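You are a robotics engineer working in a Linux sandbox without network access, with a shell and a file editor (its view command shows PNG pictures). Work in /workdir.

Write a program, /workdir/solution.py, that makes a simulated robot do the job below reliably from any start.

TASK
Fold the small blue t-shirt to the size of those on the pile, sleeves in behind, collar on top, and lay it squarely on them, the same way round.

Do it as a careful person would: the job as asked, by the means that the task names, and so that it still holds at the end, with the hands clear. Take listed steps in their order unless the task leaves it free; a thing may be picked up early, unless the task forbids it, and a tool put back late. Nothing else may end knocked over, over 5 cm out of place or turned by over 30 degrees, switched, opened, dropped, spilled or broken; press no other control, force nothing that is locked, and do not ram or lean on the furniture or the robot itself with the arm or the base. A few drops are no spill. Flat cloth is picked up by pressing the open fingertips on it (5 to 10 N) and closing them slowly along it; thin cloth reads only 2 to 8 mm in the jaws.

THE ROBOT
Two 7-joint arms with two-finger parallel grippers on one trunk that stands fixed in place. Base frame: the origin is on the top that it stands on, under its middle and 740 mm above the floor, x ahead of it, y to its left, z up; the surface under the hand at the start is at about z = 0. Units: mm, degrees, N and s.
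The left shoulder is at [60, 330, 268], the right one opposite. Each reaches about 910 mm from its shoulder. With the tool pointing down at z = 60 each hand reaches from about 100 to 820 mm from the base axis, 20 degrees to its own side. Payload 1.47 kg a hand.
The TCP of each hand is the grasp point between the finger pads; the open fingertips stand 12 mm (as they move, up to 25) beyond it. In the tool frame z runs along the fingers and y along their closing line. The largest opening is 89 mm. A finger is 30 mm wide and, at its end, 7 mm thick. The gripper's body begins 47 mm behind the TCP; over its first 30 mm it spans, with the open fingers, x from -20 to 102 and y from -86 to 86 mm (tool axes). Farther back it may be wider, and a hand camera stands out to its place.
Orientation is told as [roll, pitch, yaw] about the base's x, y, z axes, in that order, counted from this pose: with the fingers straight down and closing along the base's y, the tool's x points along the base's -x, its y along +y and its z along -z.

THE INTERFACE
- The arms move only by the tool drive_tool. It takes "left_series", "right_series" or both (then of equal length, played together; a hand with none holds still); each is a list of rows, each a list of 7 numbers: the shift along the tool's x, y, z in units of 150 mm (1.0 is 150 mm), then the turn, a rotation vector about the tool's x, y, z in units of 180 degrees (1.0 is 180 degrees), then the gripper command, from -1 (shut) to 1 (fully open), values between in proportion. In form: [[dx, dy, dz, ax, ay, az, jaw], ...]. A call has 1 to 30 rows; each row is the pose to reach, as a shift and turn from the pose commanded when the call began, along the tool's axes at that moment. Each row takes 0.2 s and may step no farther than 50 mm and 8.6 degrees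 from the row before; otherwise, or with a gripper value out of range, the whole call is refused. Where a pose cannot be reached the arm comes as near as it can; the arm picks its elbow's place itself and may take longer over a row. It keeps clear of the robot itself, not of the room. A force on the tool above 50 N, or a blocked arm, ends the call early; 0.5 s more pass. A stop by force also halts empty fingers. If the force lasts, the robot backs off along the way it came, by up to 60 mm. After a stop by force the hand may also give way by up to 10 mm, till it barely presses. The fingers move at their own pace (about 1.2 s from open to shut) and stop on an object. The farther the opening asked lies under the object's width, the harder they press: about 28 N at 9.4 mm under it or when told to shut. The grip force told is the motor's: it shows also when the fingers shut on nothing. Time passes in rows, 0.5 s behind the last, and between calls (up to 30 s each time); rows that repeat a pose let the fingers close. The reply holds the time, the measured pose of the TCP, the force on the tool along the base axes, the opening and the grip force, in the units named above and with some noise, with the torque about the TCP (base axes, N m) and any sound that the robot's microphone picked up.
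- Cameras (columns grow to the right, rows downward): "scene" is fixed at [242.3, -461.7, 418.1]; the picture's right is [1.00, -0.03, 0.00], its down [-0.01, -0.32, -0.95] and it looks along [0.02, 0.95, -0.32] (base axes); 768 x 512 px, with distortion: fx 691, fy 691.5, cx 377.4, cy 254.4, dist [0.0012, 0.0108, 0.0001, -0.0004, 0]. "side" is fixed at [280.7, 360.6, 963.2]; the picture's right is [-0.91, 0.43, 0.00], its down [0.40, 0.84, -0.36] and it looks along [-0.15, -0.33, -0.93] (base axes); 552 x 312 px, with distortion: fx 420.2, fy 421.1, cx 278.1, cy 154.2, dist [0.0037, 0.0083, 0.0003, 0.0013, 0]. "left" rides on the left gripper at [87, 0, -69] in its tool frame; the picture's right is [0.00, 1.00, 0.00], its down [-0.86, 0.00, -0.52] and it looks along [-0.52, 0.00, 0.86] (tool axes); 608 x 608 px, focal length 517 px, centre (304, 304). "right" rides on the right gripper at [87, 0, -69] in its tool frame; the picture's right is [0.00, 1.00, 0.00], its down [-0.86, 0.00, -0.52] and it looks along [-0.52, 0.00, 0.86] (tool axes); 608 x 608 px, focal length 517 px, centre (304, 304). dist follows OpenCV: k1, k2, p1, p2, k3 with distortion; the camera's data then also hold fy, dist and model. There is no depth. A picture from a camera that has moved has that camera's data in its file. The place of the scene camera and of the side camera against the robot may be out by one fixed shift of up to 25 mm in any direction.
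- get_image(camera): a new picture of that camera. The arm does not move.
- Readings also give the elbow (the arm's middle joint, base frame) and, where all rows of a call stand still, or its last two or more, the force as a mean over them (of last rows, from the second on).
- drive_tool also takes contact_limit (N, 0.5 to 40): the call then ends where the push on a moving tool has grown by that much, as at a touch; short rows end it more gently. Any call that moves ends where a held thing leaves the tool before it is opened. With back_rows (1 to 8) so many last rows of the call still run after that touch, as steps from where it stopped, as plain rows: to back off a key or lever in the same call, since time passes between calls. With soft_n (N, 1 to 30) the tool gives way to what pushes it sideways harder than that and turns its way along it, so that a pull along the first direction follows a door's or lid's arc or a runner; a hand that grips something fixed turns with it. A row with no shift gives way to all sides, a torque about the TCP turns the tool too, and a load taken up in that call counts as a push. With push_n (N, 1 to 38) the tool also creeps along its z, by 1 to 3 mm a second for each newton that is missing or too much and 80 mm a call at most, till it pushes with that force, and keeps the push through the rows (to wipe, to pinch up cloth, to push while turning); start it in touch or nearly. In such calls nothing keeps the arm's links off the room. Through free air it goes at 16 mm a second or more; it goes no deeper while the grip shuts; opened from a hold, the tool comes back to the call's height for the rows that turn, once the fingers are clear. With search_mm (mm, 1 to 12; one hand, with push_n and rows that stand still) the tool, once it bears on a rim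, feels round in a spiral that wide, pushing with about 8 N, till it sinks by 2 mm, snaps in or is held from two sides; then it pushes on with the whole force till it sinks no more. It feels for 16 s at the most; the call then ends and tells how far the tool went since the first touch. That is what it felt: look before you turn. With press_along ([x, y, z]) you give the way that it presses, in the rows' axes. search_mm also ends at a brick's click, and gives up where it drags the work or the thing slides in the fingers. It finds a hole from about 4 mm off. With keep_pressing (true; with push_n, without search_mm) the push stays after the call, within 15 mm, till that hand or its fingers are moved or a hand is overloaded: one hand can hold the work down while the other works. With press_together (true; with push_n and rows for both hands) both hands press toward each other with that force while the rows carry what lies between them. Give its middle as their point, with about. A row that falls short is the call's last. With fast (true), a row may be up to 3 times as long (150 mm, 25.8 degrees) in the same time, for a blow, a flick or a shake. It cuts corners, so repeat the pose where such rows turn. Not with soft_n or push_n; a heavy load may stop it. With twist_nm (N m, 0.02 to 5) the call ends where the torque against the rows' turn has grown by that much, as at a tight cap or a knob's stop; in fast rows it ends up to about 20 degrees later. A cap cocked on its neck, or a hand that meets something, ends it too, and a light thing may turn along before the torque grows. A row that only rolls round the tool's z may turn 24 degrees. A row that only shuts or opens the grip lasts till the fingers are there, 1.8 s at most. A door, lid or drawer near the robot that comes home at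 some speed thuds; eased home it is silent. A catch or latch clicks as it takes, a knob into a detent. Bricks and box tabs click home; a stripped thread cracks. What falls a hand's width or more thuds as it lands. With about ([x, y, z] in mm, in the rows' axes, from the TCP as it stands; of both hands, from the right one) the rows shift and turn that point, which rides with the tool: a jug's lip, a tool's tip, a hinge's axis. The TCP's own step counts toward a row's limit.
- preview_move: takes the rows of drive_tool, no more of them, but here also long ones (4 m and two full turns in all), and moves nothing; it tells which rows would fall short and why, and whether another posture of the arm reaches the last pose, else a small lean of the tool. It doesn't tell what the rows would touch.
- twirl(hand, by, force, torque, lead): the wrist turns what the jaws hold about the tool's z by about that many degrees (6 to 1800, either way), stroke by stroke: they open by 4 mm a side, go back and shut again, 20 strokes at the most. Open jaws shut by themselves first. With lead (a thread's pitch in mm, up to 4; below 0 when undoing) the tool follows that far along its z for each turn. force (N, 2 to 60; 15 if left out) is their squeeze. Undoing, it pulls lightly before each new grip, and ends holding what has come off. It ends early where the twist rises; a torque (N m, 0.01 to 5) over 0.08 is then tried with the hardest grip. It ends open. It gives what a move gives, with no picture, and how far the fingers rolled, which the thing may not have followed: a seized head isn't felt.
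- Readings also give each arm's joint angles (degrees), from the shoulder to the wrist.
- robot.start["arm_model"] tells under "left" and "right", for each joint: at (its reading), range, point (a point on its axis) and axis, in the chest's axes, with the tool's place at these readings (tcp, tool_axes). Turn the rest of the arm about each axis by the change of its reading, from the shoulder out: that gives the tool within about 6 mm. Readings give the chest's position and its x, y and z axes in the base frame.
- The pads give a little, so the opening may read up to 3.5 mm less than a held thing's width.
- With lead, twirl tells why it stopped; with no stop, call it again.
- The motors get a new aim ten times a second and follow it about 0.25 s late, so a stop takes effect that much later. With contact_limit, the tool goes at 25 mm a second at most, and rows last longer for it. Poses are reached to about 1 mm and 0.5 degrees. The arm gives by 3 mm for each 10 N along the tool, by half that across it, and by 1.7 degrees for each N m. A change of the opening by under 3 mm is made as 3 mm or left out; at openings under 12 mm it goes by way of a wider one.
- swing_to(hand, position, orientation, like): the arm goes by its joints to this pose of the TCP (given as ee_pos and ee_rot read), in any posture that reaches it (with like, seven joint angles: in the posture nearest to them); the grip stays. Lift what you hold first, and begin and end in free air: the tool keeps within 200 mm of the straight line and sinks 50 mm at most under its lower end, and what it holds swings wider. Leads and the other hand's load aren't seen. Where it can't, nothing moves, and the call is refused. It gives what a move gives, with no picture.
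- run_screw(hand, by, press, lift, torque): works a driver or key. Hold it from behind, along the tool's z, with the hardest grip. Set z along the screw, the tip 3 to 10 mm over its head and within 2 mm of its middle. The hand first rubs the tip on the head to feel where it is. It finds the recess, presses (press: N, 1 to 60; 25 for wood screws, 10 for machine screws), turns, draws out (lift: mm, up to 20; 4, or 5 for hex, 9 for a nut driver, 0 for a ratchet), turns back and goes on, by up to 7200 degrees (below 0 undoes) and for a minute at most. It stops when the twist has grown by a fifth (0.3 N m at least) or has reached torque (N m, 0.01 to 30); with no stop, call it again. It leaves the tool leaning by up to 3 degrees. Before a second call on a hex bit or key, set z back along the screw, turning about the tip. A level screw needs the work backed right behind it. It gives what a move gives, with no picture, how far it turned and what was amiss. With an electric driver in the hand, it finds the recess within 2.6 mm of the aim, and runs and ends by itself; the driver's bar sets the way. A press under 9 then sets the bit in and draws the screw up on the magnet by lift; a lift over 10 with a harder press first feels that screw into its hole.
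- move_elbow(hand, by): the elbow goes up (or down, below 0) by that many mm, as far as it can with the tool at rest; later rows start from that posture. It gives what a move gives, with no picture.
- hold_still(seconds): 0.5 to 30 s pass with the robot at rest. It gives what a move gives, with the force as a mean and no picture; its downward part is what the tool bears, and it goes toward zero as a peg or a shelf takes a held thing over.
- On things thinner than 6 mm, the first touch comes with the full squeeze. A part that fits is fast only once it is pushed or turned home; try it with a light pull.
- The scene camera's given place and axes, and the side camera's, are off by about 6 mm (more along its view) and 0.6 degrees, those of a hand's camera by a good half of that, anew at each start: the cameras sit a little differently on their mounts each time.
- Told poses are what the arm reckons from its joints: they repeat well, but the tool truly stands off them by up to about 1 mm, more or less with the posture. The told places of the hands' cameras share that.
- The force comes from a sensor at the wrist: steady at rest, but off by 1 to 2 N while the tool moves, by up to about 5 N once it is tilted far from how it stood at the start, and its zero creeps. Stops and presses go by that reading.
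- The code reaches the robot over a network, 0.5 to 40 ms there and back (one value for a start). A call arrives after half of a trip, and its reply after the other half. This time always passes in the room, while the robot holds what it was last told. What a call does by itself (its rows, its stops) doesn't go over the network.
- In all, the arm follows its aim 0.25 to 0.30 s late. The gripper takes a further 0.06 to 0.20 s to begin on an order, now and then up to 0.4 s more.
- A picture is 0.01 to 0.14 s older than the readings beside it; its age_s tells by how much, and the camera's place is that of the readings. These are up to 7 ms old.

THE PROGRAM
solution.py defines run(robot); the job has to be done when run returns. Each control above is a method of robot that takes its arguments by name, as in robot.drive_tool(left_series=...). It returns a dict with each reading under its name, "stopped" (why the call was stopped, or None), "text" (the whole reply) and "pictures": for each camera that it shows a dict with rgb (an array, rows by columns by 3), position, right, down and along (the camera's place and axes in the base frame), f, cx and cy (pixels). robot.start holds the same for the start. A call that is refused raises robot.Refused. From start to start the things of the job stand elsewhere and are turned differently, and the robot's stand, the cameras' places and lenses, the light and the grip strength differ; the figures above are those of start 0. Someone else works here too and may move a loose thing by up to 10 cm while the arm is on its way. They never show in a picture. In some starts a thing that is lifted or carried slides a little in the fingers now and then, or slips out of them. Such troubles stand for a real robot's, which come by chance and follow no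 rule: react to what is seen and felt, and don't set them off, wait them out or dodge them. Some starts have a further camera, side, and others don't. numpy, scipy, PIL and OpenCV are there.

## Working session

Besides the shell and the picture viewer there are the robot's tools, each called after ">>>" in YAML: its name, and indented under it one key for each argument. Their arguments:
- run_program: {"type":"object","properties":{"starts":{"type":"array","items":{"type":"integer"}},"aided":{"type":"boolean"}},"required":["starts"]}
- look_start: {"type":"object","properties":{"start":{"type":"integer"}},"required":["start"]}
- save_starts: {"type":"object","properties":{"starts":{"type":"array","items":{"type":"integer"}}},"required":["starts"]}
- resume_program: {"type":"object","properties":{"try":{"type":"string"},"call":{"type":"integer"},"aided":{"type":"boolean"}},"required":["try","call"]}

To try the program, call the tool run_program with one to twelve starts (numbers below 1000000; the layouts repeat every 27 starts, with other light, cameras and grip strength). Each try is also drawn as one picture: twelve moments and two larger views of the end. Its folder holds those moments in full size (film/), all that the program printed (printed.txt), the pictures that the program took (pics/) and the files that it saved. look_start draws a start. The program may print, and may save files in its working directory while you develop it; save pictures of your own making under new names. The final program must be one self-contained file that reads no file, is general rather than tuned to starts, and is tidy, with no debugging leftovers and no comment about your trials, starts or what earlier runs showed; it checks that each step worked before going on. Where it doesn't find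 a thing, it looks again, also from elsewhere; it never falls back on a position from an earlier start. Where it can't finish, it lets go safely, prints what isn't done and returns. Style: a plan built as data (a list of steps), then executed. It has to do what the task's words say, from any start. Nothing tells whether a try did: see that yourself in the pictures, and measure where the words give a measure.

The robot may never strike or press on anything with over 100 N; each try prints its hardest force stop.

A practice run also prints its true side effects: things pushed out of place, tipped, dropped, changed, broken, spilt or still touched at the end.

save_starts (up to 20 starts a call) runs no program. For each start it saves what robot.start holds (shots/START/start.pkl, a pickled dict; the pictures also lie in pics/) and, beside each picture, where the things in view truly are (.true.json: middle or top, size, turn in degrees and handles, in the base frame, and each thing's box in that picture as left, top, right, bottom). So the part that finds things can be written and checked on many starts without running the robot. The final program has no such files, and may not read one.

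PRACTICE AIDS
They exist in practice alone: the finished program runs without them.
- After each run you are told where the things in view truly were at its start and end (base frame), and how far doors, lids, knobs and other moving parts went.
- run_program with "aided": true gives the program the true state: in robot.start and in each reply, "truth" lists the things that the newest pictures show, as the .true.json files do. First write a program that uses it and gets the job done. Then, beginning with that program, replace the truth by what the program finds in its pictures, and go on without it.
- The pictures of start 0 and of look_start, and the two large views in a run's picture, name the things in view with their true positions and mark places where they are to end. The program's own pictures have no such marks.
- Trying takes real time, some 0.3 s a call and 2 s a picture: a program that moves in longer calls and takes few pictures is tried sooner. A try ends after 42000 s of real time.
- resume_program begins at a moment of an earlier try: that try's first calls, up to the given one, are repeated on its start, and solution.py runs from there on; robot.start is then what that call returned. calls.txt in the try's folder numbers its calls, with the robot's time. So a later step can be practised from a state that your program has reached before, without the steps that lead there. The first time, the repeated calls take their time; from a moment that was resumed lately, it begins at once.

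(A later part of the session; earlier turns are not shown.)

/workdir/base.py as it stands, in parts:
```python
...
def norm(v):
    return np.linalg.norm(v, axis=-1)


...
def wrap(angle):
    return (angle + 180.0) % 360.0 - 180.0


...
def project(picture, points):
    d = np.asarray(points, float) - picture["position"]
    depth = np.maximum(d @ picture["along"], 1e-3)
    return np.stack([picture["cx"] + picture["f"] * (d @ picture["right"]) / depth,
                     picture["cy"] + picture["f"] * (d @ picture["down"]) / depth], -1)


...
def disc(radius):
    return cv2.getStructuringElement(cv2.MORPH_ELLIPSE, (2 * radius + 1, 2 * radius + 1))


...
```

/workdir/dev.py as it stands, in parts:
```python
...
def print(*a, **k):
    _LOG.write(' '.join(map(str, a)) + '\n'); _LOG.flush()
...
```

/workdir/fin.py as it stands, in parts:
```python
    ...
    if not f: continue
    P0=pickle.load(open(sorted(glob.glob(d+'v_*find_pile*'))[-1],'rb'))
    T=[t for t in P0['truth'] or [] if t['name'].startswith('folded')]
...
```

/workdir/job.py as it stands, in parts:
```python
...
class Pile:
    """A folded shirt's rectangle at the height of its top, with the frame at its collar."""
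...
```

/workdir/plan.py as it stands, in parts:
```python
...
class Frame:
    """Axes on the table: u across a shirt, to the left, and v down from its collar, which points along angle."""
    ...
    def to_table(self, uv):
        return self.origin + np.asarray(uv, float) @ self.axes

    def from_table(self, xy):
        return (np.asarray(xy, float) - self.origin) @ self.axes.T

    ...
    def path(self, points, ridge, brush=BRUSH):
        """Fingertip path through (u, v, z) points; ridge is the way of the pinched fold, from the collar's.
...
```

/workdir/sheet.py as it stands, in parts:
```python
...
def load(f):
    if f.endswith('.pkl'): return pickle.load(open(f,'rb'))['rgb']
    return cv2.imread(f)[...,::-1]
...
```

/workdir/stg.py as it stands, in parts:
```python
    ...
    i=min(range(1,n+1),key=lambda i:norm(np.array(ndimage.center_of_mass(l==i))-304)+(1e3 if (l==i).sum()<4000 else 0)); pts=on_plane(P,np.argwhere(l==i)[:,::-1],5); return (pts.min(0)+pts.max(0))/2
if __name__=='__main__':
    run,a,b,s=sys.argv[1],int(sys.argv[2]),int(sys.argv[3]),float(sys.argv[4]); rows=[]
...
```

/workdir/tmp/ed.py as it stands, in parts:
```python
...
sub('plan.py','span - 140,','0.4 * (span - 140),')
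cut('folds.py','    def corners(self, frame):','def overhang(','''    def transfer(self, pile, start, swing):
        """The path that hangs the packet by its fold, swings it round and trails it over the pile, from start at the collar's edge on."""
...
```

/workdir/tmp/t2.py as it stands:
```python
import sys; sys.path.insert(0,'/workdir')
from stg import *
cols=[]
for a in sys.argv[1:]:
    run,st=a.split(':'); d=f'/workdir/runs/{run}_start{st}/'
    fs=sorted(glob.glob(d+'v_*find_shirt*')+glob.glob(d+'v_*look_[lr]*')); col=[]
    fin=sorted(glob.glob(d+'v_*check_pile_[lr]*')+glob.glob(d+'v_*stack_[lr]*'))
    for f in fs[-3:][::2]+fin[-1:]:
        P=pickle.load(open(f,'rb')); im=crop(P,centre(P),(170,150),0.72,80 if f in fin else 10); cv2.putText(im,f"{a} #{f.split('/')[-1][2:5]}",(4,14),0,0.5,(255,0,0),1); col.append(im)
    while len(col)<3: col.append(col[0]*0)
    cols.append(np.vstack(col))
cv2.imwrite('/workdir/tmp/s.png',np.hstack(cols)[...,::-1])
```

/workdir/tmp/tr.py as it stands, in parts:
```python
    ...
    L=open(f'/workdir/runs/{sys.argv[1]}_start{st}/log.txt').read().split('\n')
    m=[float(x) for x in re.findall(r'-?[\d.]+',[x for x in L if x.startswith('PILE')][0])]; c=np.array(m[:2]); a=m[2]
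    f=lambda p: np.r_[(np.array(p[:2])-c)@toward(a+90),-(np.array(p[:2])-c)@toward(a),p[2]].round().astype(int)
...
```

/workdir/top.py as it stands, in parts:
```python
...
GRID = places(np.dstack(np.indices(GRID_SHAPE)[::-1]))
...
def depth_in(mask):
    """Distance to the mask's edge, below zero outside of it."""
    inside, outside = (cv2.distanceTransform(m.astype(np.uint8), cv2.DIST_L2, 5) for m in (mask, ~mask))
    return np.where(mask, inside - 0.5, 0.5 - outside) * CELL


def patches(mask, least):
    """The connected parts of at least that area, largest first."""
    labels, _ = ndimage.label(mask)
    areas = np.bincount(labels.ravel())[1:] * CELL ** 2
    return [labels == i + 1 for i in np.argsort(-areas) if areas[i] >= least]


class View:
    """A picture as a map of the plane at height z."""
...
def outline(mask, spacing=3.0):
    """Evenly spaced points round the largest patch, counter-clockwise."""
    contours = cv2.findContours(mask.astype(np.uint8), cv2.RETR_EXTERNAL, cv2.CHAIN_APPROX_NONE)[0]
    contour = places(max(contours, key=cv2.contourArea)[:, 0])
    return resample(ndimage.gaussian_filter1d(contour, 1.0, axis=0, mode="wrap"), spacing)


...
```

View /workdir/tmp/s.png

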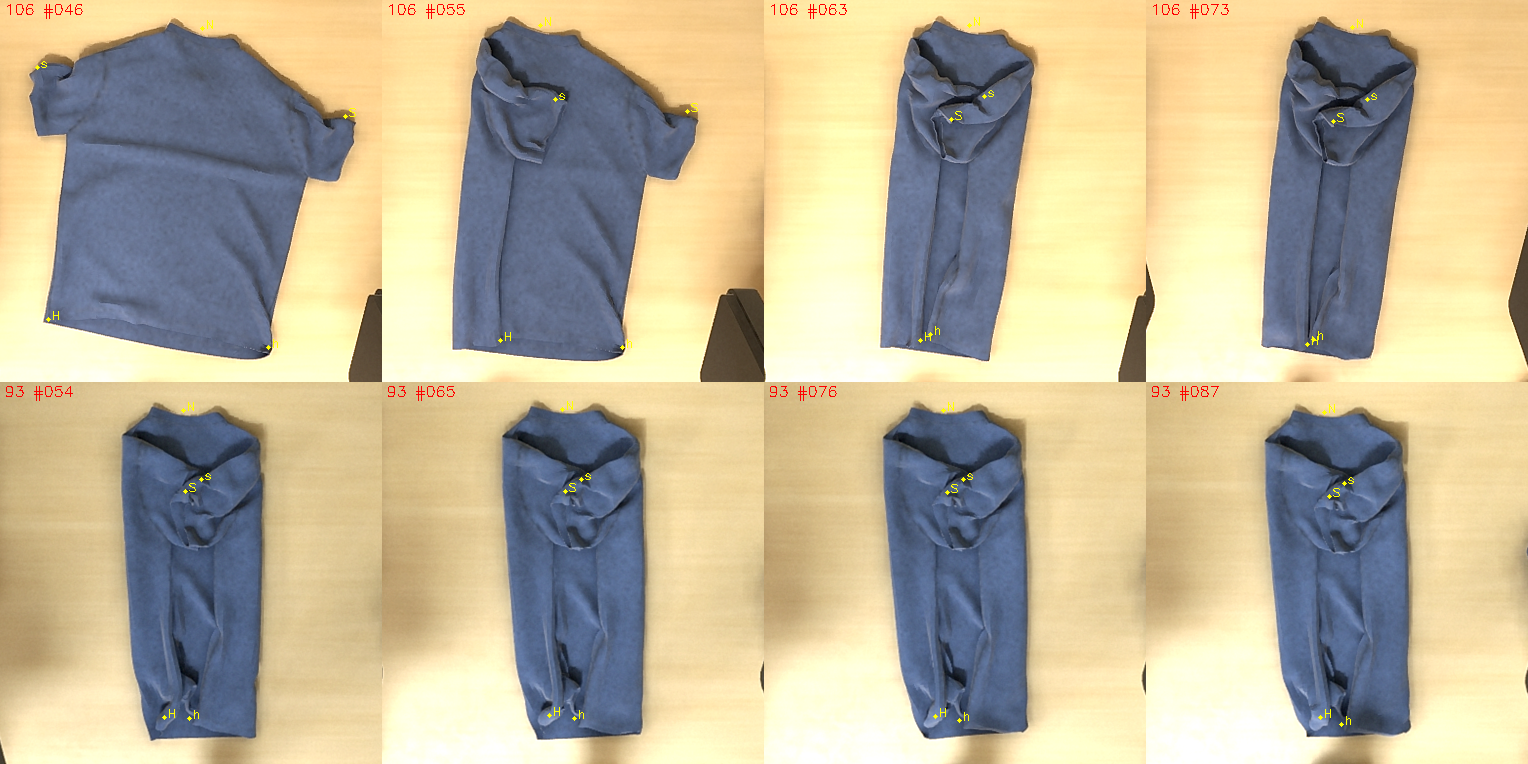

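```bash
cd /workdir && for s in 103 105 93 84 102 99 89 87 98 83 91 106; do grep -E "^#[0-9]+ \[" runs/019_start$s/log.txt | tail -1 | cut -c1-30 | tr '\n' ' '; stat -c %y runs/019_start$s/log.txt; done; for s in 83 91; do echo == $s; sed -n '/^STEP lay the shirt/,$p' runs/019_start$s/log.txt | grep -v "^      T" | cut -c1-250 | head -32; done
```

```text
#131 [5416s t=294.3] park n=2  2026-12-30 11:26:56.453249684 +0000
#104 [4420s t=235.7] park n=2  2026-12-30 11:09:39.691085061 +0000
#89 [3392s t=194.4] park n=4 l 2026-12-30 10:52:34.278946847 +0000
#96 [4217s t=217.4] park n=2 l 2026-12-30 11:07:05.385311538 +0000
#102 [4351s t=220.3] park n=2  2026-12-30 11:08:31.716345651 +0000
#115 [5089s t=259.0] park n=2  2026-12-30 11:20:49.887027908 +0000
#105 [4410s t=218.1] park n=2  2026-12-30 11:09:32.247154718 +0000
#78 [3484s t=180.6] park n=1 l 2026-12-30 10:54:50.766953372 +0000
#103 [4423s t=230.7] park n=2  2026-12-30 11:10:30.204898202 +0000
#105 [4743s t=233.7] park n=3  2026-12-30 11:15:51.099013624 +0000
#94 [4165s t=214.7] park n=2 l 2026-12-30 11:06:10.751318647 +0000
#82 [3583s t=186.5] straighten 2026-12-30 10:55:45.248023305 +0000
== 83
STEP lay the shirt on the pile
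FRAME [448.7 -63.9] -171.1 L [  87.   89.   85.   65. -299. -299. -299. -299.] R [  87.   91.   87.   81. -299. -299. -299. -299.] top [31.  5.  7.  9. 13. 11.  9.  3. 23.] bottom [201. 207. 207. 207. 205. 209. 207. 205. 171.]
PACKET 176.0 207.0 0.93 2.5
#87 [3972s t=198.6] travel n=6 l:[309 331 479.4] [0 -0 -180] F[0.2, -0.1, -0.1] o88.8 g0.2 r:[185 -553 376.9] [0 31 -180] F[-0.1, 0.2, -0.1] o88.8 g0.1
#88 pic find_pile right
NOWAY -27 inf
NOWAY -27 inf
NOWAY -6 inf
FIT 8 0.0 {'left': [[634, 34, 24, -81, 0, 0, 0], [144, -498, 115, -68, -34, -58, 30]], 'right': [[656, -94, 28, -81, -4, 28, 0], [177, -626, 105, -68, 0, 0, 30]]}
SHORT 50
#89 [3992s t=203.5] travel n=7 l:[630 34 131.2] [1 0 99] F[-0.2, 0.1, -0.3] o42.1 g0.0 r:[656 -102 136.9] [0 -28 99] F[-0.1, 0.2, -0.5] o41.6 g0.1
#90 [4025s t=205.2] pinch n=3 l:[631 34 44.2] [0 0 99] F[0.1, 0.1, 0.2] o49.9 g0.1 r:[657 -102 47.1] [-0 -29 99] F[-0.4, -0.1, 0.2] o50.8 g0.0
#91 [4181s t=208.6] pinch n=5 l:[632 33 32.6] [0 1 99] F[-0.3, 0.7, 7.9] o7.6 g23.8 r:[657 -93 33.0] [-0 -29 99] F[-0.8, -2.1, 7.3] o7.6 g26.0
#92 [4274s t=210.9] stack n=9 l:[559 24 323.5] [2 9 99] F[0.0, 0.3, -0.4] o7.1 g23.5 r:[577 -101 324.7] [-3 -20 100] F[-0.1, 0.2, -0.7] o7.1 g25.8
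#93 pic stack scene
#94 [4396s t=214.5] stack n=15 l:[296 -438 315.1] [-7 42 109] F[0.5, -0.7, -2.5] o7.1 g22.7 r:[346 -557 316.7] [0 -0 112] F[-0.8, 1.4, 0.4] o7.1 g25.8
#95 pic stack scene
#96 [4422s t=215.5] stack n=2 l:[296 -438 314.9] [-7 42 109] F[0.6, -0.9, -2.7] o7.1 g23.0 r:[346 -558 317.1] [0 -0 112] F[-1.0, 1.4, 0.5] o7.1 g25.8
#97 [4522s t=218.4] put_down n=12 l:[180 -486 110.6] [61 34 133] F[0.9, -0.6, -0.5] o6.9 g22.1 r:[211 -613 107.6] [0 0 112] F[1.8, 1.8, 4.8] o7.1 g26.3
#98 [4673s t=220.9] release n=5 l:[146 -500 217.4] [61 34 133] F[-0.1, 0.8, -1.2] o29.7 g0.2 r:[177 -626 215.4] [0 0 112] F[-0.2, 0.0, 0.0] o30.4 g0.0
#99 [4698s t=224.1] park n=9 l:[311 325 480.8] [-1 -1 -180] F[0.0, -0.1, 0.1] o88.8 g0.1 r:[310 -330 479.6] [0 -0 -180] F[-0.2, 0.1, 0.0] o88.8 g0.2
#100 [4717s t=228.0] straighten n=0 l:[311 330 480.6] [0 0 -180] F[0.0, 0.1, -0.3] o88.8 g0.0 r:[310 -330 479.7] [0 -0 -180] F[-0.2, 0.0, 0.0] o88.8 g0.0
STEP draw it into place
#101 [4725s t=230.0] travel n=3 l:[310 330 480.0] [0 0 180] F[0.1, 0.3, 0.0] o88.8 g0.1 r:[208 -544 376.1] [0 30 -180] F[-0.1, 0.1, 0.1] o88.8 g0.1
#102 pic check_pile right
#103 pic check_pile scene
FINAL [  6.1 -38.3] 22.5 pile logo [  2.3 143.8]
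NOWAY -46 inf
SETBACK Could not draw it into place: the arms have no room for the next move.

#104 [4734s t=231.7] let_go n=1 l:[309 330 509.4] [0 0 180] F[0.0, 0.0, 0.2] o88.8 g0.1 r:[208 -544 406.2] [0 30 -180] F[-0.2, 0.4, 0.0] o88.8 g0.0
#105 [4743s t=233.7] park n=3 l:[310 330 479.5] [0 0 180] F[-0.4, -0.1, 0.3] o88.8 g0.0 r:[310 -330 479.7] [0 -0 -180] F[0.0, 0.2, 0.0] o88.8 g0.0
== 91
STEP lay the shirt on the pile
FRAME [406.1 -50.1] -180.0 L [  93.  109.   89.   85. -299. -299. -299. -299.] R [  95.   95.   93.   87. -299. -299. -299. -299.] top [19.  7.  9. 13.  9.  3. 13. 15. 35.] bottom [217. 217. 217. 219. 221. 221. 215. 213. 209.]
PACKET 192.0 217.0 0.91 17.7
#76 [3452s t=182.2] travel n=6 l:[309 330 479.7] [0 -0 180] F[0.5, 0.1, 0.2] o88.4 g0.0 r:[187 -476 376.0] [0 31 180] F[0.0, 0.0, -0.2] o88.9 g0.0
#77 pic find_pile right
NOWAY -16 inf
NOWAY -28 inf
NOWAY -8 inf
FIT 7 0.0 {'left': [[616, 26, 24, -90, 0, 0, 0], [167, -393, 123, -89, -48, -28, 30]], 'right': [[612, -110, 28, -90, 0, 24, 0], [152, -533, 114, -89, 0, 10, 30]]}
SHORT 50
#78 [3473s t=187.4] travel n=7 l:[614 26 132.7] [0 0 90] F[0.2, 0.7, 0.2] o41.6 g0.1 r:[613 -118 137.7] [0 -24 90] F[-0.1, 0.0, 0.0] o42.5 g0.1
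#79 [3504s t=189.1] pinch n=3 l:[615 25 44.9] [0 0 90] F[0.4, 0.3, 0.5] o50.4 g0.0 r:[613 -119 47.3] [-0 -24 90] F[-0.1, 0.0, -0.1] o50.4 g0.1
#80 [3640s t=192.3] pinch n=5 l:[616 24 33.8] [-0 1 90] F[-0.4, -0.3, 7.1] o7.7 g19.1 r:[615 -112 34.9] [-0 -24 90] F[-1.6, -1.3, 7.9] o5.9 g25.8
#81 [3760s t=195.6] stack n=10 l:[539 27 333.0] [9 4 90] F[0.2, 0.3, 0.0] o6.8 g17.8 r:[535 -107 335.0] [0 -20 90] F[0.2, 0.2, -0.3] o5.9 g25.8
#82 pic stack scene
#83 [3885s t=198.9] stack n=13 l:[332 -383 330.9] [2 42 92] F[0.4, -0.7, -0.4] o6.8 g18.0 r:[337 -522 332.8] [0 0 91] F[-0.3, 1.4, 0.3] o5.9 g25.7
#84 pic stack scene
#85 [3919s t=199.9] stack n=2 l:[334 -382 331.7] [2 42 92] F[0.4, -0.7, -0.6] o6.8 g17.7 r:[337 -522 332.9] [0 0 91] F[-0.2, 1.5, 0.4] o5.9 g25.9
#86 [4048s t=203.0] put_down n=12 l:[193 -383 116.2] [36 44 106] F[0.4, -1.0, -0.2] o6.8 g17.7 r:[184 -529 115.2] [-5 -8 92] F[0.4, 1.4, 0.8] o5.9 g26.4
#87 [4135s t=205.9] release n=8 l:[165 -392 228.7] [52 23 102] F[0.4, 0.9, 0.4] o29.7 g0.1 r:[151 -531 224.3] [0 -10 91] F[0.0, 0.2, 0.0] o29.9 g0.0
#88 [4143s t=208.9] park n=8 l:[312 328 480.3] [-0 -0 180] F[0.2, 0.4, 0.4] o88.4 g0.1 r:[310 -329 478.7] [0 -0 180] F[0.1, 0.1, -0.2] o88.9 g0.0
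#89 [4147s t=210.0] straighten n=0 l:[310 330 480.4] [0 0 180] F[0.2, 0.1, 0.3] o88.4 g0.1 r:[310 -329 478.6] [0 -0 180] F[0.0, 0.2, 0.0] o88.9 g0.1
STEP draw it into place
#90 [4153s t=212.0] travel n=3 l:[309 330 479.4] [0 0 180] F[0.1, 0.3, 0.2] o88.4 g0.1 r:[211 -475 375.8] [0 31 180] F[0.1, -0.1, -0.1] o88.9 g0.1
#91 pic check_pile right
#92 pic check_pile scene
FINAL [ 17.6 -36.4] 23.2 pile logo [ -0.4 141.6]
NOWAY -46 inf
SETBACK Could not draw it into place: the arms have no room for the next move.

#93 [4159s t=212.9] let_go n=1 l:[309 331 509.8] [0 0 180] F[0.2, 0.2, 0.3] o88.4 g0.0 r:[211 -475 405.8] [0 31 180] F[-0.1, 0.1, -0.1] o88.9 g0.1
#94 [4165s t=214.7] park n=2 l:[310 329 480.2] [0 0 180] F[0.2, 0.1, 0.1] o88.4 g0.0 r:[308 -330 479.5] [0 -0 180] F[0.2, 0.0, 0.1] o88.9 g0.1
```

```bash
cd /workdir && rm -f tmp/s.png; python3 tmp/t2.py 019:103 019:84 019:102 019:99 019:83 019:91 019:105; for s in 103 105 84 102 99 89 98 83 91; do echo -n "$s "; sed -n '/^STEP fold the hem/,$p' runs/019_start$s/log.txt | grep FRAME | head -1 | cut -c1-130; done
```

```text
103 FRAME [633.2  10.7] 5.1 L [81. 85. 81. 81. 79. 77. 75. 69.] R [77. 87. 89. 89. 85. 83. 85. 83.] top [63. 21.  7.  9.  9.  3. -1. 1
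105 FRAME [656.7  58.7] 0.7 L [95. 99. 95. 91. 87. 83. 75. 69.] R [ 97. 105. 101. 101. 101.  97.  95.  91.] top [33. 19.  9.  9.  9.  
84 FRAME [649.  122.2] 7.3 L [93. 95. 93. 91. 87. 81. 77. 73.] R [87. 87. 85. 87. 89. 91. 93. 95.] top [29. 17. 11. 11. 11.  3. -3. 1
102 FRAME [614.5  18.7] 0.7 L [79. 81. 81. 81. 75. 71. 61. 55.] R [ 91.  95.  93.  97.  99. 101. 101. 103.] top [35. 17.  5.  9.  9.  
99 FRAME [613.4  13.2] 3.4 L [73. 81. 87. 85. 79. 75. 71. 67.] R [73. 81. 85. 91. 89. 87. 89. 93.] top [91.  5.  7. 11. 11.  9.  1.  
89 FRAME [595.8 157.1] 18.1 L [85. 87. 89. 89. 81. 67. 69. 67.] R [85. 89. 87. 89. 89. 89. 91. 91.] top [33. 15.  3.  7.  9.  9.  7. 
98 FRAME [659.   29.8] 4.6 L [89. 91. 89. 87. 85. 79. 75. 71.] R [91. 95. 95. 93. 91. 85. 75. 67.] top [29. 19.  3.  5. 11.  9.  1. 1
83 FRAME [ 598.7 -109. ] -12.3 L [79. 85. 79. 69. 65. 65. 69. 71.] R [89. 91. 87. 89. 87. 87. 79. 81.] top [33. 13.  9. 11.  9.  7. -
91 FRAME [581.7 -78.3] -8.0 L [ 97. 107.  91.  93.  89.  89.  83.  81.] R [91. 91. 91. 87. 83. 81. 75. 67.] top [27. 19.  7.  9.  7. 
```

View /workdir/tmp/s.png

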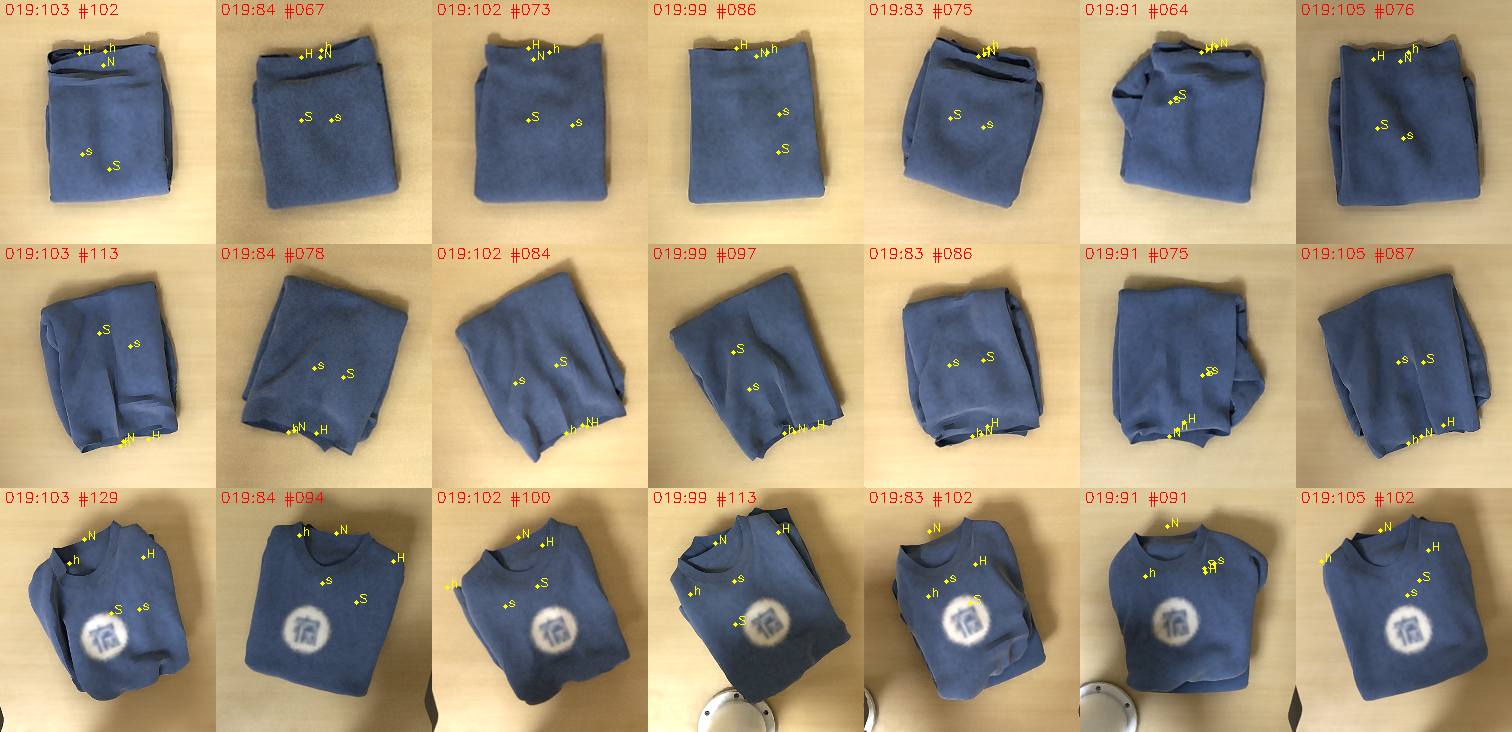

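```bash
cd /workdir && grep -h "^PILE" runs/01[6-9]_*/log.txt | awk '{for(i=1;i<=NF;i++) if($i=="wall") printf "%.0f/%.0fx%.0f ", $(i-2), $(i-4), $(i-3)}'; echo; cat tmp/t5.py; cat fake.py
```

```text
46/181x218 60/177x213 56/180x217 53/179x213 56/181x216 47/181x215 51/178x213 53/180x215 56/180x217 51/180x215 52/179x215 49/180x218 48/181x216 56/180x217 59/179x215 47/181x217 61/180x216 49/180x218 48/180x215 51/179x216 52/179x215 56/180x216 61/179x215 48/180x218 57/179x215 55/180x216 52/181x218 58/179x214 47/182x217 52/180x216 49/179x216 57/180x215 52/179x216 55/182x218 50/179x215 61/178x215 56/180x215 59/180x216 58/179x215 45/180x215 53/179x215 53/179x216 60/180x217 56/179x217 60/178x212 56/178x213 57/181x217 56/181x215 
"""Offline dry run with a drawn shirt that follows the steps."""
import os,sys,time; sys.path.insert(0,'/workdir')
exec(open('/workdir/tmp/p1.py').read().split("if __name__")[0])
os.chdir('/workdir/tmp')
from fake import Fake
exec(open('/workdir/solution.py').read())
J={}
_init=Job.__init__
def init(self,r): _init(self,r); J['j']=self; J['stage']=0
Job.__init__=init
_pd=Job.put_down
def pd(self,*a):
    f=sys._getframe(1); n=f.f_code.co_name; _pd(self,*a); k=J['stage']
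    if n=='lay_out': J['lay']=f.f_locals['lay']; J['stage']=min(k+1,2)
    if n=='fold_side': J['stage']=3 if f.f_locals['side']>0 else 4
    if n in('fold_hem','turn_round'): J['stage']=5; J['packet']=self.frame
    if n=='stack': J['stage']=7
Job.put_down=pd
src=pickle.load(open('/workdir/runs/007_start24/v_003_run_left.pkl','rb')); sv=View(src,8); heap=outline(min(patches(sv.cloth,9000),key=lambda p:norm(GRID[p].mean(0)-[325,50])))-[325,50]
s1=pickle.load(open('/workdir/runs/007_start24/v_015_look_left.pkl','rb')); laid=Frame((260+417,113),0).from_table(outline(patches(View(s1,5).cloth,9000)[0]))
def draw(st):
    room,pf,T=truth_room(st); w=WALL.get(st,782); yb=YB[st]; c=np.array(T['own_corners'])[:,:2]; ang=heading(np.array(T['neck'][:2])-T['centre'][:2])-80.5
    def pics(s,P,h):
        im=np.full((608,608,3),(190,165,115),np.uint8)
        def poly(pts,z,col): cv2.fillPoly(im,[np.clip(project(P,np.c_[pts,np.full(len(pts),z)]),-3000,3000).astype(np.int32)],col)
        poly(rect((w-306,yb),250,200,0),30,(120,90,40)); poly(rect((w,0),20,3000,0),0,(20,20,20)); poly(rect((w-61,yb+10),100,160,0),0,(250,250,250))
        B=(55,70,110); k=J["stage"]; f=J["lay"].frame if k else None; f=J['packet'] if k==5 else f
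        circ=np.array([0,143])+32*toward(np.arange(0,360,20))
        for z in(0,30,62): poly(pf.to_table([(94,0),(94,229),(-94,229),(-94,0)]),z,B)
        poly(pf.to_table(circ),62,(220,220,215))
        if k==0: poly(turned(heap,ang)+T['centre'][:2],8,B)
        elif k==1: poly(f.to_table(laid),4,B)
        elif k<6:
            S=resample(SHAPE,4)
            if k>=3: S[:,0]=np.minimum(S[:,0],90-12*S[:,1]/445)
            if k>=4: S[:,0]=np.maximum(S[:,0],-90+12*S[:,1]/445)
            if k>=5: S[:,1]=np.minimum(S[:,1],215)
            poly(f.to_table(S),4,B)
        return im
    return pics
for st in map(int,sys.argv[1:]):
    F=Fake(st,draw(st)); t=time.time(); _LOG=open(f'log{st}.txt','w'); VAR.clear(); VARIANTS.clear(); VAR.update(eval(os.environ.get("V","{}"))); run(F); _LOG.flush()
    L=open(f'log{st}.txt').read().split('\n'); builtins.print(st,f"cpu {time.time()-t:.0f} sim {F.st['time_s']:.0f}",' '.join(l.split()[0][:1]+':'+(l.split()[-1][:5] if l[:3]=='LAY' else l[8:] if l[:4]=='SETB' else l.split()[1]) for l in L if l[:4] in('LAY ','FIT ','SETB','NOWA','CRAS','FINA')),[l for l in L if l[:4]=='SITE'])
"""Kinematic stand-in for the robot: checks rows and reach offline; pictures come from a callback."""
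import pickle, json, glob, numpy as np, cv2
from scipy.spatial.transform import Rotation as Rot
R0=np.diag([-1.,1,-1])
class Fake:
    class Refused(Exception): pass
    def __init__(s, start, pics=None):
        s.start=pickle.load(open(f'/workdir/shots/{start}/start.pkl','rb'))
        s.start['truth']=json.load(open(f'/workdir/shots/{start}/pics/000_scene.true.json'))['things']
        s.st={k:v for k,v in s.start.items() if k not in('pictures','arm_model')}; s.st['text']=''; s.pics=pics
        s.p={h:np.array(s.st[h+'_ee_pos']) for h in('left','right')}; s.R={h:Rot.from_euler('xyz',s.st[h+'_ee_rot'],degrees=True).as_matrix()@R0 for h in s.p}
        s.trace=[]
    def drive_tool(s,left_series=None,right_series=None,**k):
        f=3 if k.get('fast') else 1
        if left_series and right_series: assert len(left_series)==len(right_series)
        n=len(left_series or right_series); assert 1<=n<=30
        if k.get('contact_limit'): left_series=left_series[:3]; right_series=right_series[:3]; n=len(left_series)
        s.st['stopped']='touch' if k.get('contact_limit') else None
        tr=[{h:(s.p[h],s.R[h]) for h in s.p} for _ in range(n)]
        for h,rows in(('left',left_series),('right',right_series)):
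            if not rows: continue
            a=np.array(rows); prev=np.zeros(7)
            for i,r in enumerate(a):
                assert np.linalg.norm(r[:3]-prev[:3])*150<=50*f, 'step'
                assert np.degrees((Rot.from_rotvec(prev[3:6]*np.pi).inv()*Rot.from_rotvec(r[3:6]*np.pi)).magnitude())<=8.6*f,'turn'
                assert -1<=r[6]<=1; prev=r
                tr[i][h]=(s.p[h]+s.R[h]@r[:3]*150,s.R[h]@Rot.from_rotvec(r[3:6]*np.pi).as_matrix())
            s.p[h],s.R[h]=tr[-1][h]
            if k.get('push_n') and s.p[h][2]<60: s.p[h]=np.r_[s.p[h][:2],26.]
            s.st[h+'_ee_pos']=s.p[h].round(1).tolist(); s.st[h+'_ee_rot']=Rot.from_matrix(s.R[h]@R0).as_euler('xyz',degrees=True).tolist()
            s.st[h+'_opening']=max(3.,(a[-1,6]+1)*44.5); m=1 if h=='left' else -1; s.sp=getattr(s,'sp',{}); b=np.degrees(np.arctan2(s.p[h][1]-330*m,s.p[h][0]-60)); q=s.sp.get(h,None)
            if q is None: q=np.degrees(np.arctan2(s.start[h+'_ee_pos'][1]-330*m,s.start[h+'_ee_pos'][0]-60))+m*s.start[h+'_joint angles'][6]
            for t in tr: y=np.degrees(np.arctan2(t[h][1][1,1],t[h][1][0,1]))+90; q+=(y-q+180)%360-180
            s.sp[h]=q; s.st[h+'_joint angles']=[0]*6+[m*(q-b)]
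        s.trace+=tr; s.st['time_s']+=0.5+0.2*n
        return dict(s.st)
    def preview_move(s,**k): return {'text':'ok'}
    def swing_to(s,**k): return dict(s.st)
    def hold_still(s,seconds): return dict(s.st)
    def camera(s,h):
        R=s.R[h]; return dict(position=s.p[h]+R@[87,0,-69],right=R[:,1],down=R@[-.8564,0,-.5164],along=R@[-.5164,0,.8564],f=516.9,cx=304.,cy=304.)
    def get_image(s,camera):
        if camera in s.p: P=s.camera(camera); P['rgb']=s.pics(s,P,camera)
        else: P=s.start['pictures'][camera]
        return dict(s.st,pictures={camera:P})
```

```bash
cd /workdir; for s in 105 84 89 98 99 102 103 83 91; do echo "== $s $(grep ^PILE runs/019_start$s/log.txt | awk '{for(i=1;i<=NF;i++) if($i=="wall") printf "h=%.0f", $(i-2)}')"; sed -n '/^STEP lay the shirt/,$p' runs/019_start$s/log.txt | grep -E "pinch n=5|stack n=2|put_down|release" | cut -d' ' -f4- | cut -c1-190; done
```

```text
== 105 h=58
pinch n=5 l:[609 150 33.8] [-0 0 109] F[-1.4, 0.3, 7.6] o5.6 g20.1 r:[650 25 34.1] [-0 -25 109] F[-0.5, -1.8, 7.5] o6.0 g20.6
stack n=2 l:[480 -206 335.3] [-6 19 104] F[-0.2, 0.0, -0.3] o5.2 g20.4 r:[514 -336 335.5] [-2 -10 105] F[0.0, 0.5, -0.2] o6.0 g19.9
put_down n=13 l:[260 -266 110.7] [7 7 105] F[0.5, 0.3, 0.8] o5.2 g20.0 r:[288 -398 113.5] [-5 -19 105] F[0.2, 0.7, -0.1] o6.0 g20.0
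release n=6 l:[225 -275 219.7] [7 7 105] F[-0.2, 0.2, -0.1] o30.4 g0.0 r:[257 -405 224.0] [6 -19 103] F[0.2, 0.1, -0.3] o30.0 g0.1
== 84 h=53
pinch n=5 l:[646 120 34.8] [0 0 -108] F[-1.5, 0.1, 7.2] o7.1 g28.2 r:[608 5 34.7] [-0 -0 72] F[-2.1, -0.7, 7.9] o6.1 g27.9
stack n=2 l:[536 -258 330.2] [11 -42 -106] F[0.2, -1.8, -0.9] o6.5 g27.8 r:[510 -396 326.9] [0 0 78] F[0.2, 1.7, 0.0] o6.1 g27.9
put_down n=13 l:[309 -228 104.6] [0 -0 -102] F[1.7, -0.2, 2.8] o6.8 g27.7 r:[284 -351 108.6] [10 -3 78] F[0.3, 0.0, 0.5] o6.1 g28.0
release n=6 l:[272 -220 213.4] [-0 -0 -102] F[0.3, 0.0, 0.1] o29.6 g0.1 r:[254 -345 222.9] [19 -6 77] F[-0.2, 0.1, -0.2] o29.9 g0.0
== 89 h=56
pinch n=5 l:[688 96 34.6] [0 0 -115] F[-2.3, -0.2, 8.2] o6.2 g28.4 r:[643 -20 33.4] [0 -0 65] F[-2.4, -0.3, 8.1] o5.9 g27.9
stack n=2 l:[594 -266 329.4] [36 -25 -120] F[-1.6, -2.1, 0.3] o5.5 g27.7 r:[557 -396 328.5] [-0 1 68] F[0.0, 0.6, 0.4] o5.5 g27.3
put_down n=13 l:[388 -197 107.8] [0 -0 -111] F[0.3, -0.9, 0.8] o5.5 g27.8 r:[342 -314 108.4] [-0 0 69] F[0.4, -0.1, 0.6] o5.5 g28.3
release n=5 l:[354 -183 216.4] [0 -0 -111] F[-0.3, 0.0, -0.2] o29.6 g0.1 r:[308 -300 217.9] [-0 0 69] F[-0.2, 0.1, 0.1] o29.6 g0.1
== 98 h=57
pinch n=5 l:[639 83 34.2] [0 -2 -86] F[-2.3, 0.1, 7.4] o6.1 g27.9 r:[650 -28 34.6] [0 0 95] F[-1.8, -0.2, 7.2] o6.7 g28.3
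stack n=2 l:[544 -286 336.4] [21 -38 -92] F[-0.1, -0.7, -0.7] o5.8 g28.3 r:[560 -412 332.9] [0 0 96] F[0.0, 1.0, 0.1] o6.4 g28.5
put_down n=13 l:[320 -318 109.9] [-6 -8 -86] F[-0.1, -0.1, 0.5] o5.1 g27.8 r:[327 -434 107.5] [-0 0 96] F[0.8, 0.3, 0.7] o6.4 g28.2
release n=5 l:[285 -322 218.6] [-5 -8 -88] F[-0.3, 0.0, 0.3] o30.4 g0.0 r:[291 -437 216.7] [0 0 96] F[0.1, 0.5, 0.1] o30.4 g0.0
== 99 h=56
pinch n=5 l:[551 150 38.3] [-0 29 115] F[-0.7, -0.1, 8.4] o4.8 g28.2 r:[600 49 35.1] [-0 -14 115] F[0.6, -1.0, 7.1] o6.4 g28.1
stack n=2 l:[385 -246 327.8] [-3 43 115] F[-0.4, -0.4, -0.1] o3.5 g27.8 r:[432 -338 326.6] [0 0 116] F[0.6, 0.0, 0.1] o6.4 g27.6
put_down n=14 l:[193 -346 117.6] [38 22 124] F[0.4, 0.1, 0.9] o3.5 g28.2 r:[223 -448 114.4] [-9 -18 117] F[0.8, 0.4, 0.2] o6.4 g27.4
release n=7 l:[168 -368 223.5] [43 2 117] F[0.3, -0.1, 0.6] o29.4 g0.1 r:[186 -466 228.7] [-26 -17 120] F[0.4, 0.4, -0.1] o30.4 g0.1
== 102 h=56
pinch n=5 l:[521 138 36.5] [0 30 117] F[-1.0, 1.4, 6.7] o4.0 g27.5 r:[575 30 35.1] [0 -9 117] F[-0.9, -1.2, 7.2] o6.4 g27.3
stack n=2 l:[449 -242 331.4] [-2 20 114] F[-0.2, 0.6, 0.3] o3.6 g27.5 r:[496 -346 331.7] [-8 -18 116] F[-0.1, 0.4, 0.1] o6.0 g27.5
put_down n=13 l:[242 -335 110.9] [8 18 116] F[0.5, 0.7, 1.0] o3.6 g28.1 r:[285 -442 112.9] [-8 -18 116] F[0.5, 0.2, 0.3] o6.0 g28.0
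release n=6 l:[213 -351 223.5] [16 12 116] F[0.1, 0.1, 0.2] o29.6 g0.0 r:[252 -461 225.4] [-14 -28 118] F[0.0, 0.0, 0.2] o30.0 g0.1
== 103 h=59
pinch n=5 l:[628 115 34.9] [0 19 104] F[-0.5, 0.2, 7.2] o4.4 g28.3 r:[657 0 36.5] [-0 -20 104] F[-1.8, -1.8, 7.7] o4.8 g27.9
stack n=2 l:[486 -292 332.9] [-7 30 105] F[0.4, -0.4, -0.3] o4.1 g28.1 r:[519 -400 331.0] [-3 -9 107] F[-0.4, -0.3, 0.0] o4.4 g28.0
put_down n=13 l:[272 -362 113.8] [6 19 108] F[0.9, 0.2, 0.7] o4.1 g27.6 r:[298 -472 114.3] [-6 -19 108] F[0.3, 0.0, 0.6] o4.4 g27.4
release n=5 l:[237 -373 224.0] [6 19 108] F[-0.1, -0.7, 0.1] o29.9 g0.0 r:[264 -483 224.9] [-6 -19 108] F[0.0, 0.0, 0.3] o29.6 g0.0
== 83 h=53
pinch n=5 l:[632 33 32.6] [0 1 99] F[-0.3, 0.7, 7.9] o7.6 g23.8 r:[657 -93 33.0] [-0 -29 99] F[-0.8, -2.1, 7.3] o7.6 g26.0
stack n=2 l:[296 -438 314.9] [-7 42 109] F[0.6, -0.9, -2.7] o7.1 g23.0 r:[346 -558 317.1] [0 -0 112] F[-1.0, 1.4, 0.5] o7.1 g25.8
put_down n=12 l:[180 -486 110.6] [61 34 133] F[0.9, -0.6, -0.5] o6.9 g22.1 r:[211 -613 107.6] [0 0 112] F[1.8, 1.8, 4.8] o7.1 g26.3
release n=5 l:[146 -500 217.4] [61 34 133] F[-0.1, 0.8, -1.2] o29.7 g0.2 r:[177 -626 215.4] [0 0 112] F[-0.2, 0.0, 0.0] o30.4 g0.0
== 91 h=60
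pinch n=5 l:[616 24 33.8] [-0 1 90] F[-0.4, -0.3, 7.1] o7.7 g19.1 r:[615 -112 34.9] [-0 -24 90] F[-1.6, -1.3, 7.9] o5.9 g25.8
stack n=2 l:[334 -382 331.7] [2 42 92] F[0.4, -0.7, -0.6] o6.8 g17.7 r:[337 -522 332.9] [0 0 91] F[-0.2, 1.5, 0.4] o5.9 g25.9
put_down n=12 l:[193 -383 116.2] [36 44 106] F[0.4, -1.0, -0.2] o6.8 g17.7 r:[184 -529 115.2] [-5 -8 92] F[0.4, 1.4, 0.8] o5.9 g26.4
release n=8 l:[165 -392 228.7] [52 23 102] F[0.4, 0.9, 0.4] o29.7 g0.1 r:[151 -531 224.3] [0 -10 91] F[0.0, 0.2, 0.0] o29.9 g0.0
```

```bash
cd /workdir && cat > tmp/f1.py <<'E'
import sys,glob,pickle,os
sys.path.insert(0,'/workdir')
src=''.join(open('/workdir/'+f).read() for f in('base.py','top.py','plan.py','folds.py','job.py')); exec(src)
np.set_printoptions(precision=1,suppress=True,linewidth=200)
def samples():
    for d in sorted(glob.glob('/workdir/runs/0[1-3][0-9]_start*/')):
        if d[14:17]<'014': continue
        fs=sorted(glob.glob(d+'v_*check_pile_[lr]*'))
        if not fs or not os.path.exists(d+'log.txt'): continue
        l=[x for x in open(d+'log.txt') if x.startswith('PILE')][0]; m=re.findall(r'-?[\d.]+',l); h=float(m[5])
        f0=[f for f in sorted(glob.glob(d+'v_*find_pile*')) if os.path.basename(f)<os.path.basename(fs[0])][-1]
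        v=View(pickle.load(open(f0,'rb')),h); p=min(patches(v.cloth,6000),key=lambda p:norm(GRID[p].mean(0)-[float(m[0]),float(m[1])]))
        pile=Pile(v,p,h)
        if abs(wrap(pile.frame.angle-float(m[2])))>20: continue
        yield d[14:17]+':'+d.split('start')[1][:-1],pile,v,p,pickle.load(open(fs[-1],'rb'))
if __name__=='__main__':
    pickle.dump([(n,pile.__dict__|{'frame':(pile.frame.origin,pile.frame.angle)},v.picture,P) for n,pile,v,p,P in samples()],open('/workdir/tmp/finals.pkl','wb'))
    print([s[0] for s in pickle.load(open('/workdir/tmp/finals.pkl','rb'))])
E
python3 tmp/f1.py
```

```text
['015:11', '015:18', '015:22', '015:5', '015:9', '016:11', '016:18', '016:22', '016:24', '016:3', '016:5', '017:19', '017:2', '017:25', '017:5', '017:8', '018:56', '018:57', '018:60', '018:62', '018:66', '018:71', '018:73', '018:75', '018:78', '019:102', '019:103', '019:105', '019:83', '019:84', '019:89', '019:91', '019:98', '019:99']
```

```bash
cd /workdir && cat > tmp/f2.py <<'E'
exec(open('/workdir/tmp/f1.py').read().split('def samples')[0])
def load():
    for n,d,P0,P in pickle.load(open('/workdir/tmp/finals.pkl','rb')):
        pile=Pile.__new__(Pile); pile.__dict__.update(d); pile.frame=Frame(*d['frame']); yield n,pile,P0,P
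def creases(view,patch,logo,frame):
    uv=frame.from_table(GRID)
    shade=np.log(cv2.GaussianBlur(view.rgb.sum(2).astype(np.float32),(0,0),1.2)+20)
    slope=np.hypot(*np.gradient(shade))
    chest=(depth_in(patch)>20)&(depth_in(logo)<-9)&(uv[...,1]>80)&(np.abs(uv[...,0])<72)&(uv[...,1]<195)
    return slope,chest
if __name__=='__main__':
  ims=[]
  for n,pile,P0,P in load():
    z=pile.height+25; view=View(P,z); patch=min(patches(view.cloth,6000),key=lambda p:norm(GRID[p].mean(0)-pile.middle))
    lg=patches(ndimage.binary_fill_holes(cv2.morphologyEx(view.logo(patch).astype(np.uint8),cv2.MORPH_CLOSE,disc(4))),600)
    v0=View(P0,pile.height); p0=min(patches(v0.cloth,6000),key=lambda p:norm(GRID[p].mean(0)-pile.middle))
    lg0=patches(ndimage.binary_fill_holes(cv2.morphologyEx(v0.logo(p0).astype(np.uint8),cv2.MORPH_CLOSE,disc(4))),600)[0]
    logo=lg[0] if lg else patch&False
    slope,chest=creases(view,patch,logo,pile.frame)
    off=pile.frame.from_table(GRID[logo].mean(0))-(0,143) if lg else np.zeros(2)
    o=pile.frame.from_table(outline(patch)); sides=np.array([o[:,0].max()-pile.width/2,-o[:,0].min()-pile.width/2,-o[:,1].min(),o[:,1].max()-pile.length])
    e=[(chest&(slope>t)).sum()*4 for t in(0.03,0.05,0.08)]
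    print(n,'logo %.2f'%(logo.sum()/lg0.sum()),off,'L R top bot',sides,e)
    s=0.85; v,u=np.indices((int(280*s),int(250*s))); xy=pile.frame.to_table(np.dstack([125-u/s,v/s-32]))
    im=cv2.remap(P['rgb'],project(P,np.dstack([xy,u*0+z])).astype(np.float32),None,cv2.INTER_CUBIC); im=(255*np.clip(im/255.*1.4,0,1)**0.8).astype(np.uint8)
    cv2.putText(im,f'{n} {e[0]} {e[1]}',(2,12),0,0.45,(255,0,0),1); ims.append(im)
  ims=ims[-int(sys.argv[1]):]
  while len(ims)%7: ims.append(ims[0]*0)
  cv2.imwrite('/workdir/tmp/s.png',np.vstack([np.hstack(ims[i:i+7]) for i in range(0,len(ims),7)])[...,::-1])
E
rm -f tmp/s.png; python3 tmp/f2.py 35
```

```text
015:11 logo 0.89 [ 25.7 -19.5] L R top bot [25.4  3.4 21.4 24. ] [np.int64(656), np.int64(60), np.int64(44)]
015:18 logo 1.01 [ 14.8 -38.8] L R top bot [12.8 10.9 22.2 18.5] [np.int64(1516), np.int64(120), np.int64(0)]
015:22 logo 0.98 [ -0.1 -14.9] L R top bot [ 7.3 13.1 16.  13.8] [np.int64(468), np.int64(0), np.int64(0)]
015:5 logo 0.92 [ 25.1 -27.8] L R top bot [31.6  1.4 20.7  8.8] [np.int64(532), np.int64(20), np.int64(0)]
015:9 logo 0.92 [ 18.1 -19.3] L R top bot [30.6 18.1 18.8 -0.1] [np.int64(552), np.int64(24), np.int64(0)]
016:11 logo 0.00 [0. 0.] L R top bot [-4.3 -5.6 32.6 -2.4] [np.int64(3000), np.int64(1792), np.int64(1124)]
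016:18 logo 1.05 [ -6.8 -23.4] L R top bot [-3.5 -5.8 16.8 -7.4] [np.int64(1056), np.int64(16), np.int64(0)]
016:22 logo 1.01 [ -5.7 -12.2] L R top bot [-4.6 34.8 12.3  2.5] [np.int64(836), np.int64(268), np.int64(52)]
016:24 logo 0.95 [ 13.3 -33.1] L R top bot [ 1.4 -6.3 26.3 -7.2] [np.int64(2956), np.int64(1544), np.int64(492)]
016:3 logo 0.74 [ 10.  -33.3] L R top bot [-5.2 13.5 31.4 -6. ] [np.int64(1856), np.int64(448), np.int64(268)]
016:5 logo 0.97 [  5.9 -26. ] L R top bot [34.   0.  20.4  4.1] [np.int64(232), np.int64(0), np.int64(0)]
017:19 logo 0.23 [  0.2 -13.6] L R top bot [21.4  7.  39.7 51.4] [np.int64(1960), np.int64(640), np.int64(288)]
017:2 logo 0.00 [0. 0.] L R top bot [ 2.7 24.4 10.9 30.1] [np.int64(4604), np.int64(3548), np.int64(2688)]
017:25 logo 0.45 [ 1.1 -1.4] L R top bot [ 8.5 14.2  9.2  9.1] [np.int64(2472), np.int64(860), np.int64(704)]
017:5 logo 0.27 [-9.8 -1.2] L R top bot [16.2  8.8  3.7  7.1] [np.int64(3452), np.int64(1992), np.int64(1160)]
017:8 logo 0.81 [-6.2  4.6] L R top bot [ -4.7  14.4 -10.   13.9] [np.int64(696), np.int64(108), np.int64(20)]
018:56 logo 0.74 [15.7 10.8] L R top bot [ 8.5 -5.5 -6.2  8.5] [np.int64(4064), np.int64(1472), np.int64(408)]
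018:57 logo 0.37 [9.6 0. ] L R top bot [10.4  5.1  9.2 11. ] [np.int64(4292), np.int64(2072), np.int64(1324)]
018:60 logo 0.00 [0. 0.] L R top bot [11.2 26.4  2.7 14.1] [np.int64(9340), np.int64(6120), np.int64(4384)]
018:62 logo 0.93 [-4.4 -1.7] L R top bot [-2.5 -4.2  4.2  9.5] [np.int64(420), np.int64(20), np.int64(0)]
018:66 logo 0.00 [0. 0.] L R top bot [13.9 -2.1  9.3 19.4] [np.int64(4888), np.int64(1796), np.int64(1036)]
018:71 logo 0.37 [20.5 16.3] L R top bot [ 7.6 31.5 20.7 13. ] [np.int64(5144), np.int64(2804), np.int64(1484)]
018:73 logo 0.55 [-0.4 21.4] L R top bot [-4.1 -1.9 -6.5 25.7] [np.int64(4160), np.int64(2216), np.int64(816)]
018:75 logo 0.00 [0. 0.] L R top bot [-0.5 25.6 -5.3 15.4] [np.int64(8068), np.int64(5372), np.int64(3576)]
018:78 logo 0.20 [-20.7  15.9] L R top bot [12.4  2.4  6.9 19.3] [np.int64(3024), np.int64(1760), np.int64(1288)]
019:102 logo 0.91 [ 2.5 -1.6] L R top bot [15.5 -5.  -2.7  9.1] [np.int64(1540), np.int64(404), np.int64(36)]
019:103 logo 0.92 [18.8 -3.7] L R top bot [11.4  4.7  4.2  7.3] [np.int64(3376), np.int64(1796), np.int64(1188)]
019:105 logo 0.93 [9.3 8.7] L R top bot [15.6  3.4 -2.4 18.3] [np.int64(1064), np.int64(168), np.int64(0)]
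019:83 logo 0.99 [  6.1 -34.2] L R top bot [-2.9  1.1 22.5 -2.7] [np.int64(1884), np.int64(1052), np.int64(480)]
019:84 logo 0.96 [17.9  6.6] L R top bot [ 8.3  8.7 -1.5 10.5] [np.int64(24), np.int64(0), np.int64(0)]
019:89 logo 0.93 [ 6.3 17.5] L R top bot [ 1.2 14.5 -8.8 11.2] [np.int64(544), np.int64(4), np.int64(0)]
019:91 logo 0.90 [ 17.6 -38.9] L R top bot [20.1 18.5 23.2 -8.3] [np.int64(2620), np.int64(464), np.int64(28)]
019:98 logo 0.94 [5.6 9.9] L R top bot [17.4  3.9 -3.8 19.5] [np.int64(708), np.int64(44), np.int64(0)]
019:99 logo 0.97 [10.   9.2] L R top bot [18.3 -6.4 -5.4 30.9] [np.int64(1480), np.int64(36), np.int64(0)]<string>:279: RuntimeWarning: overflow encountered in multiply
```

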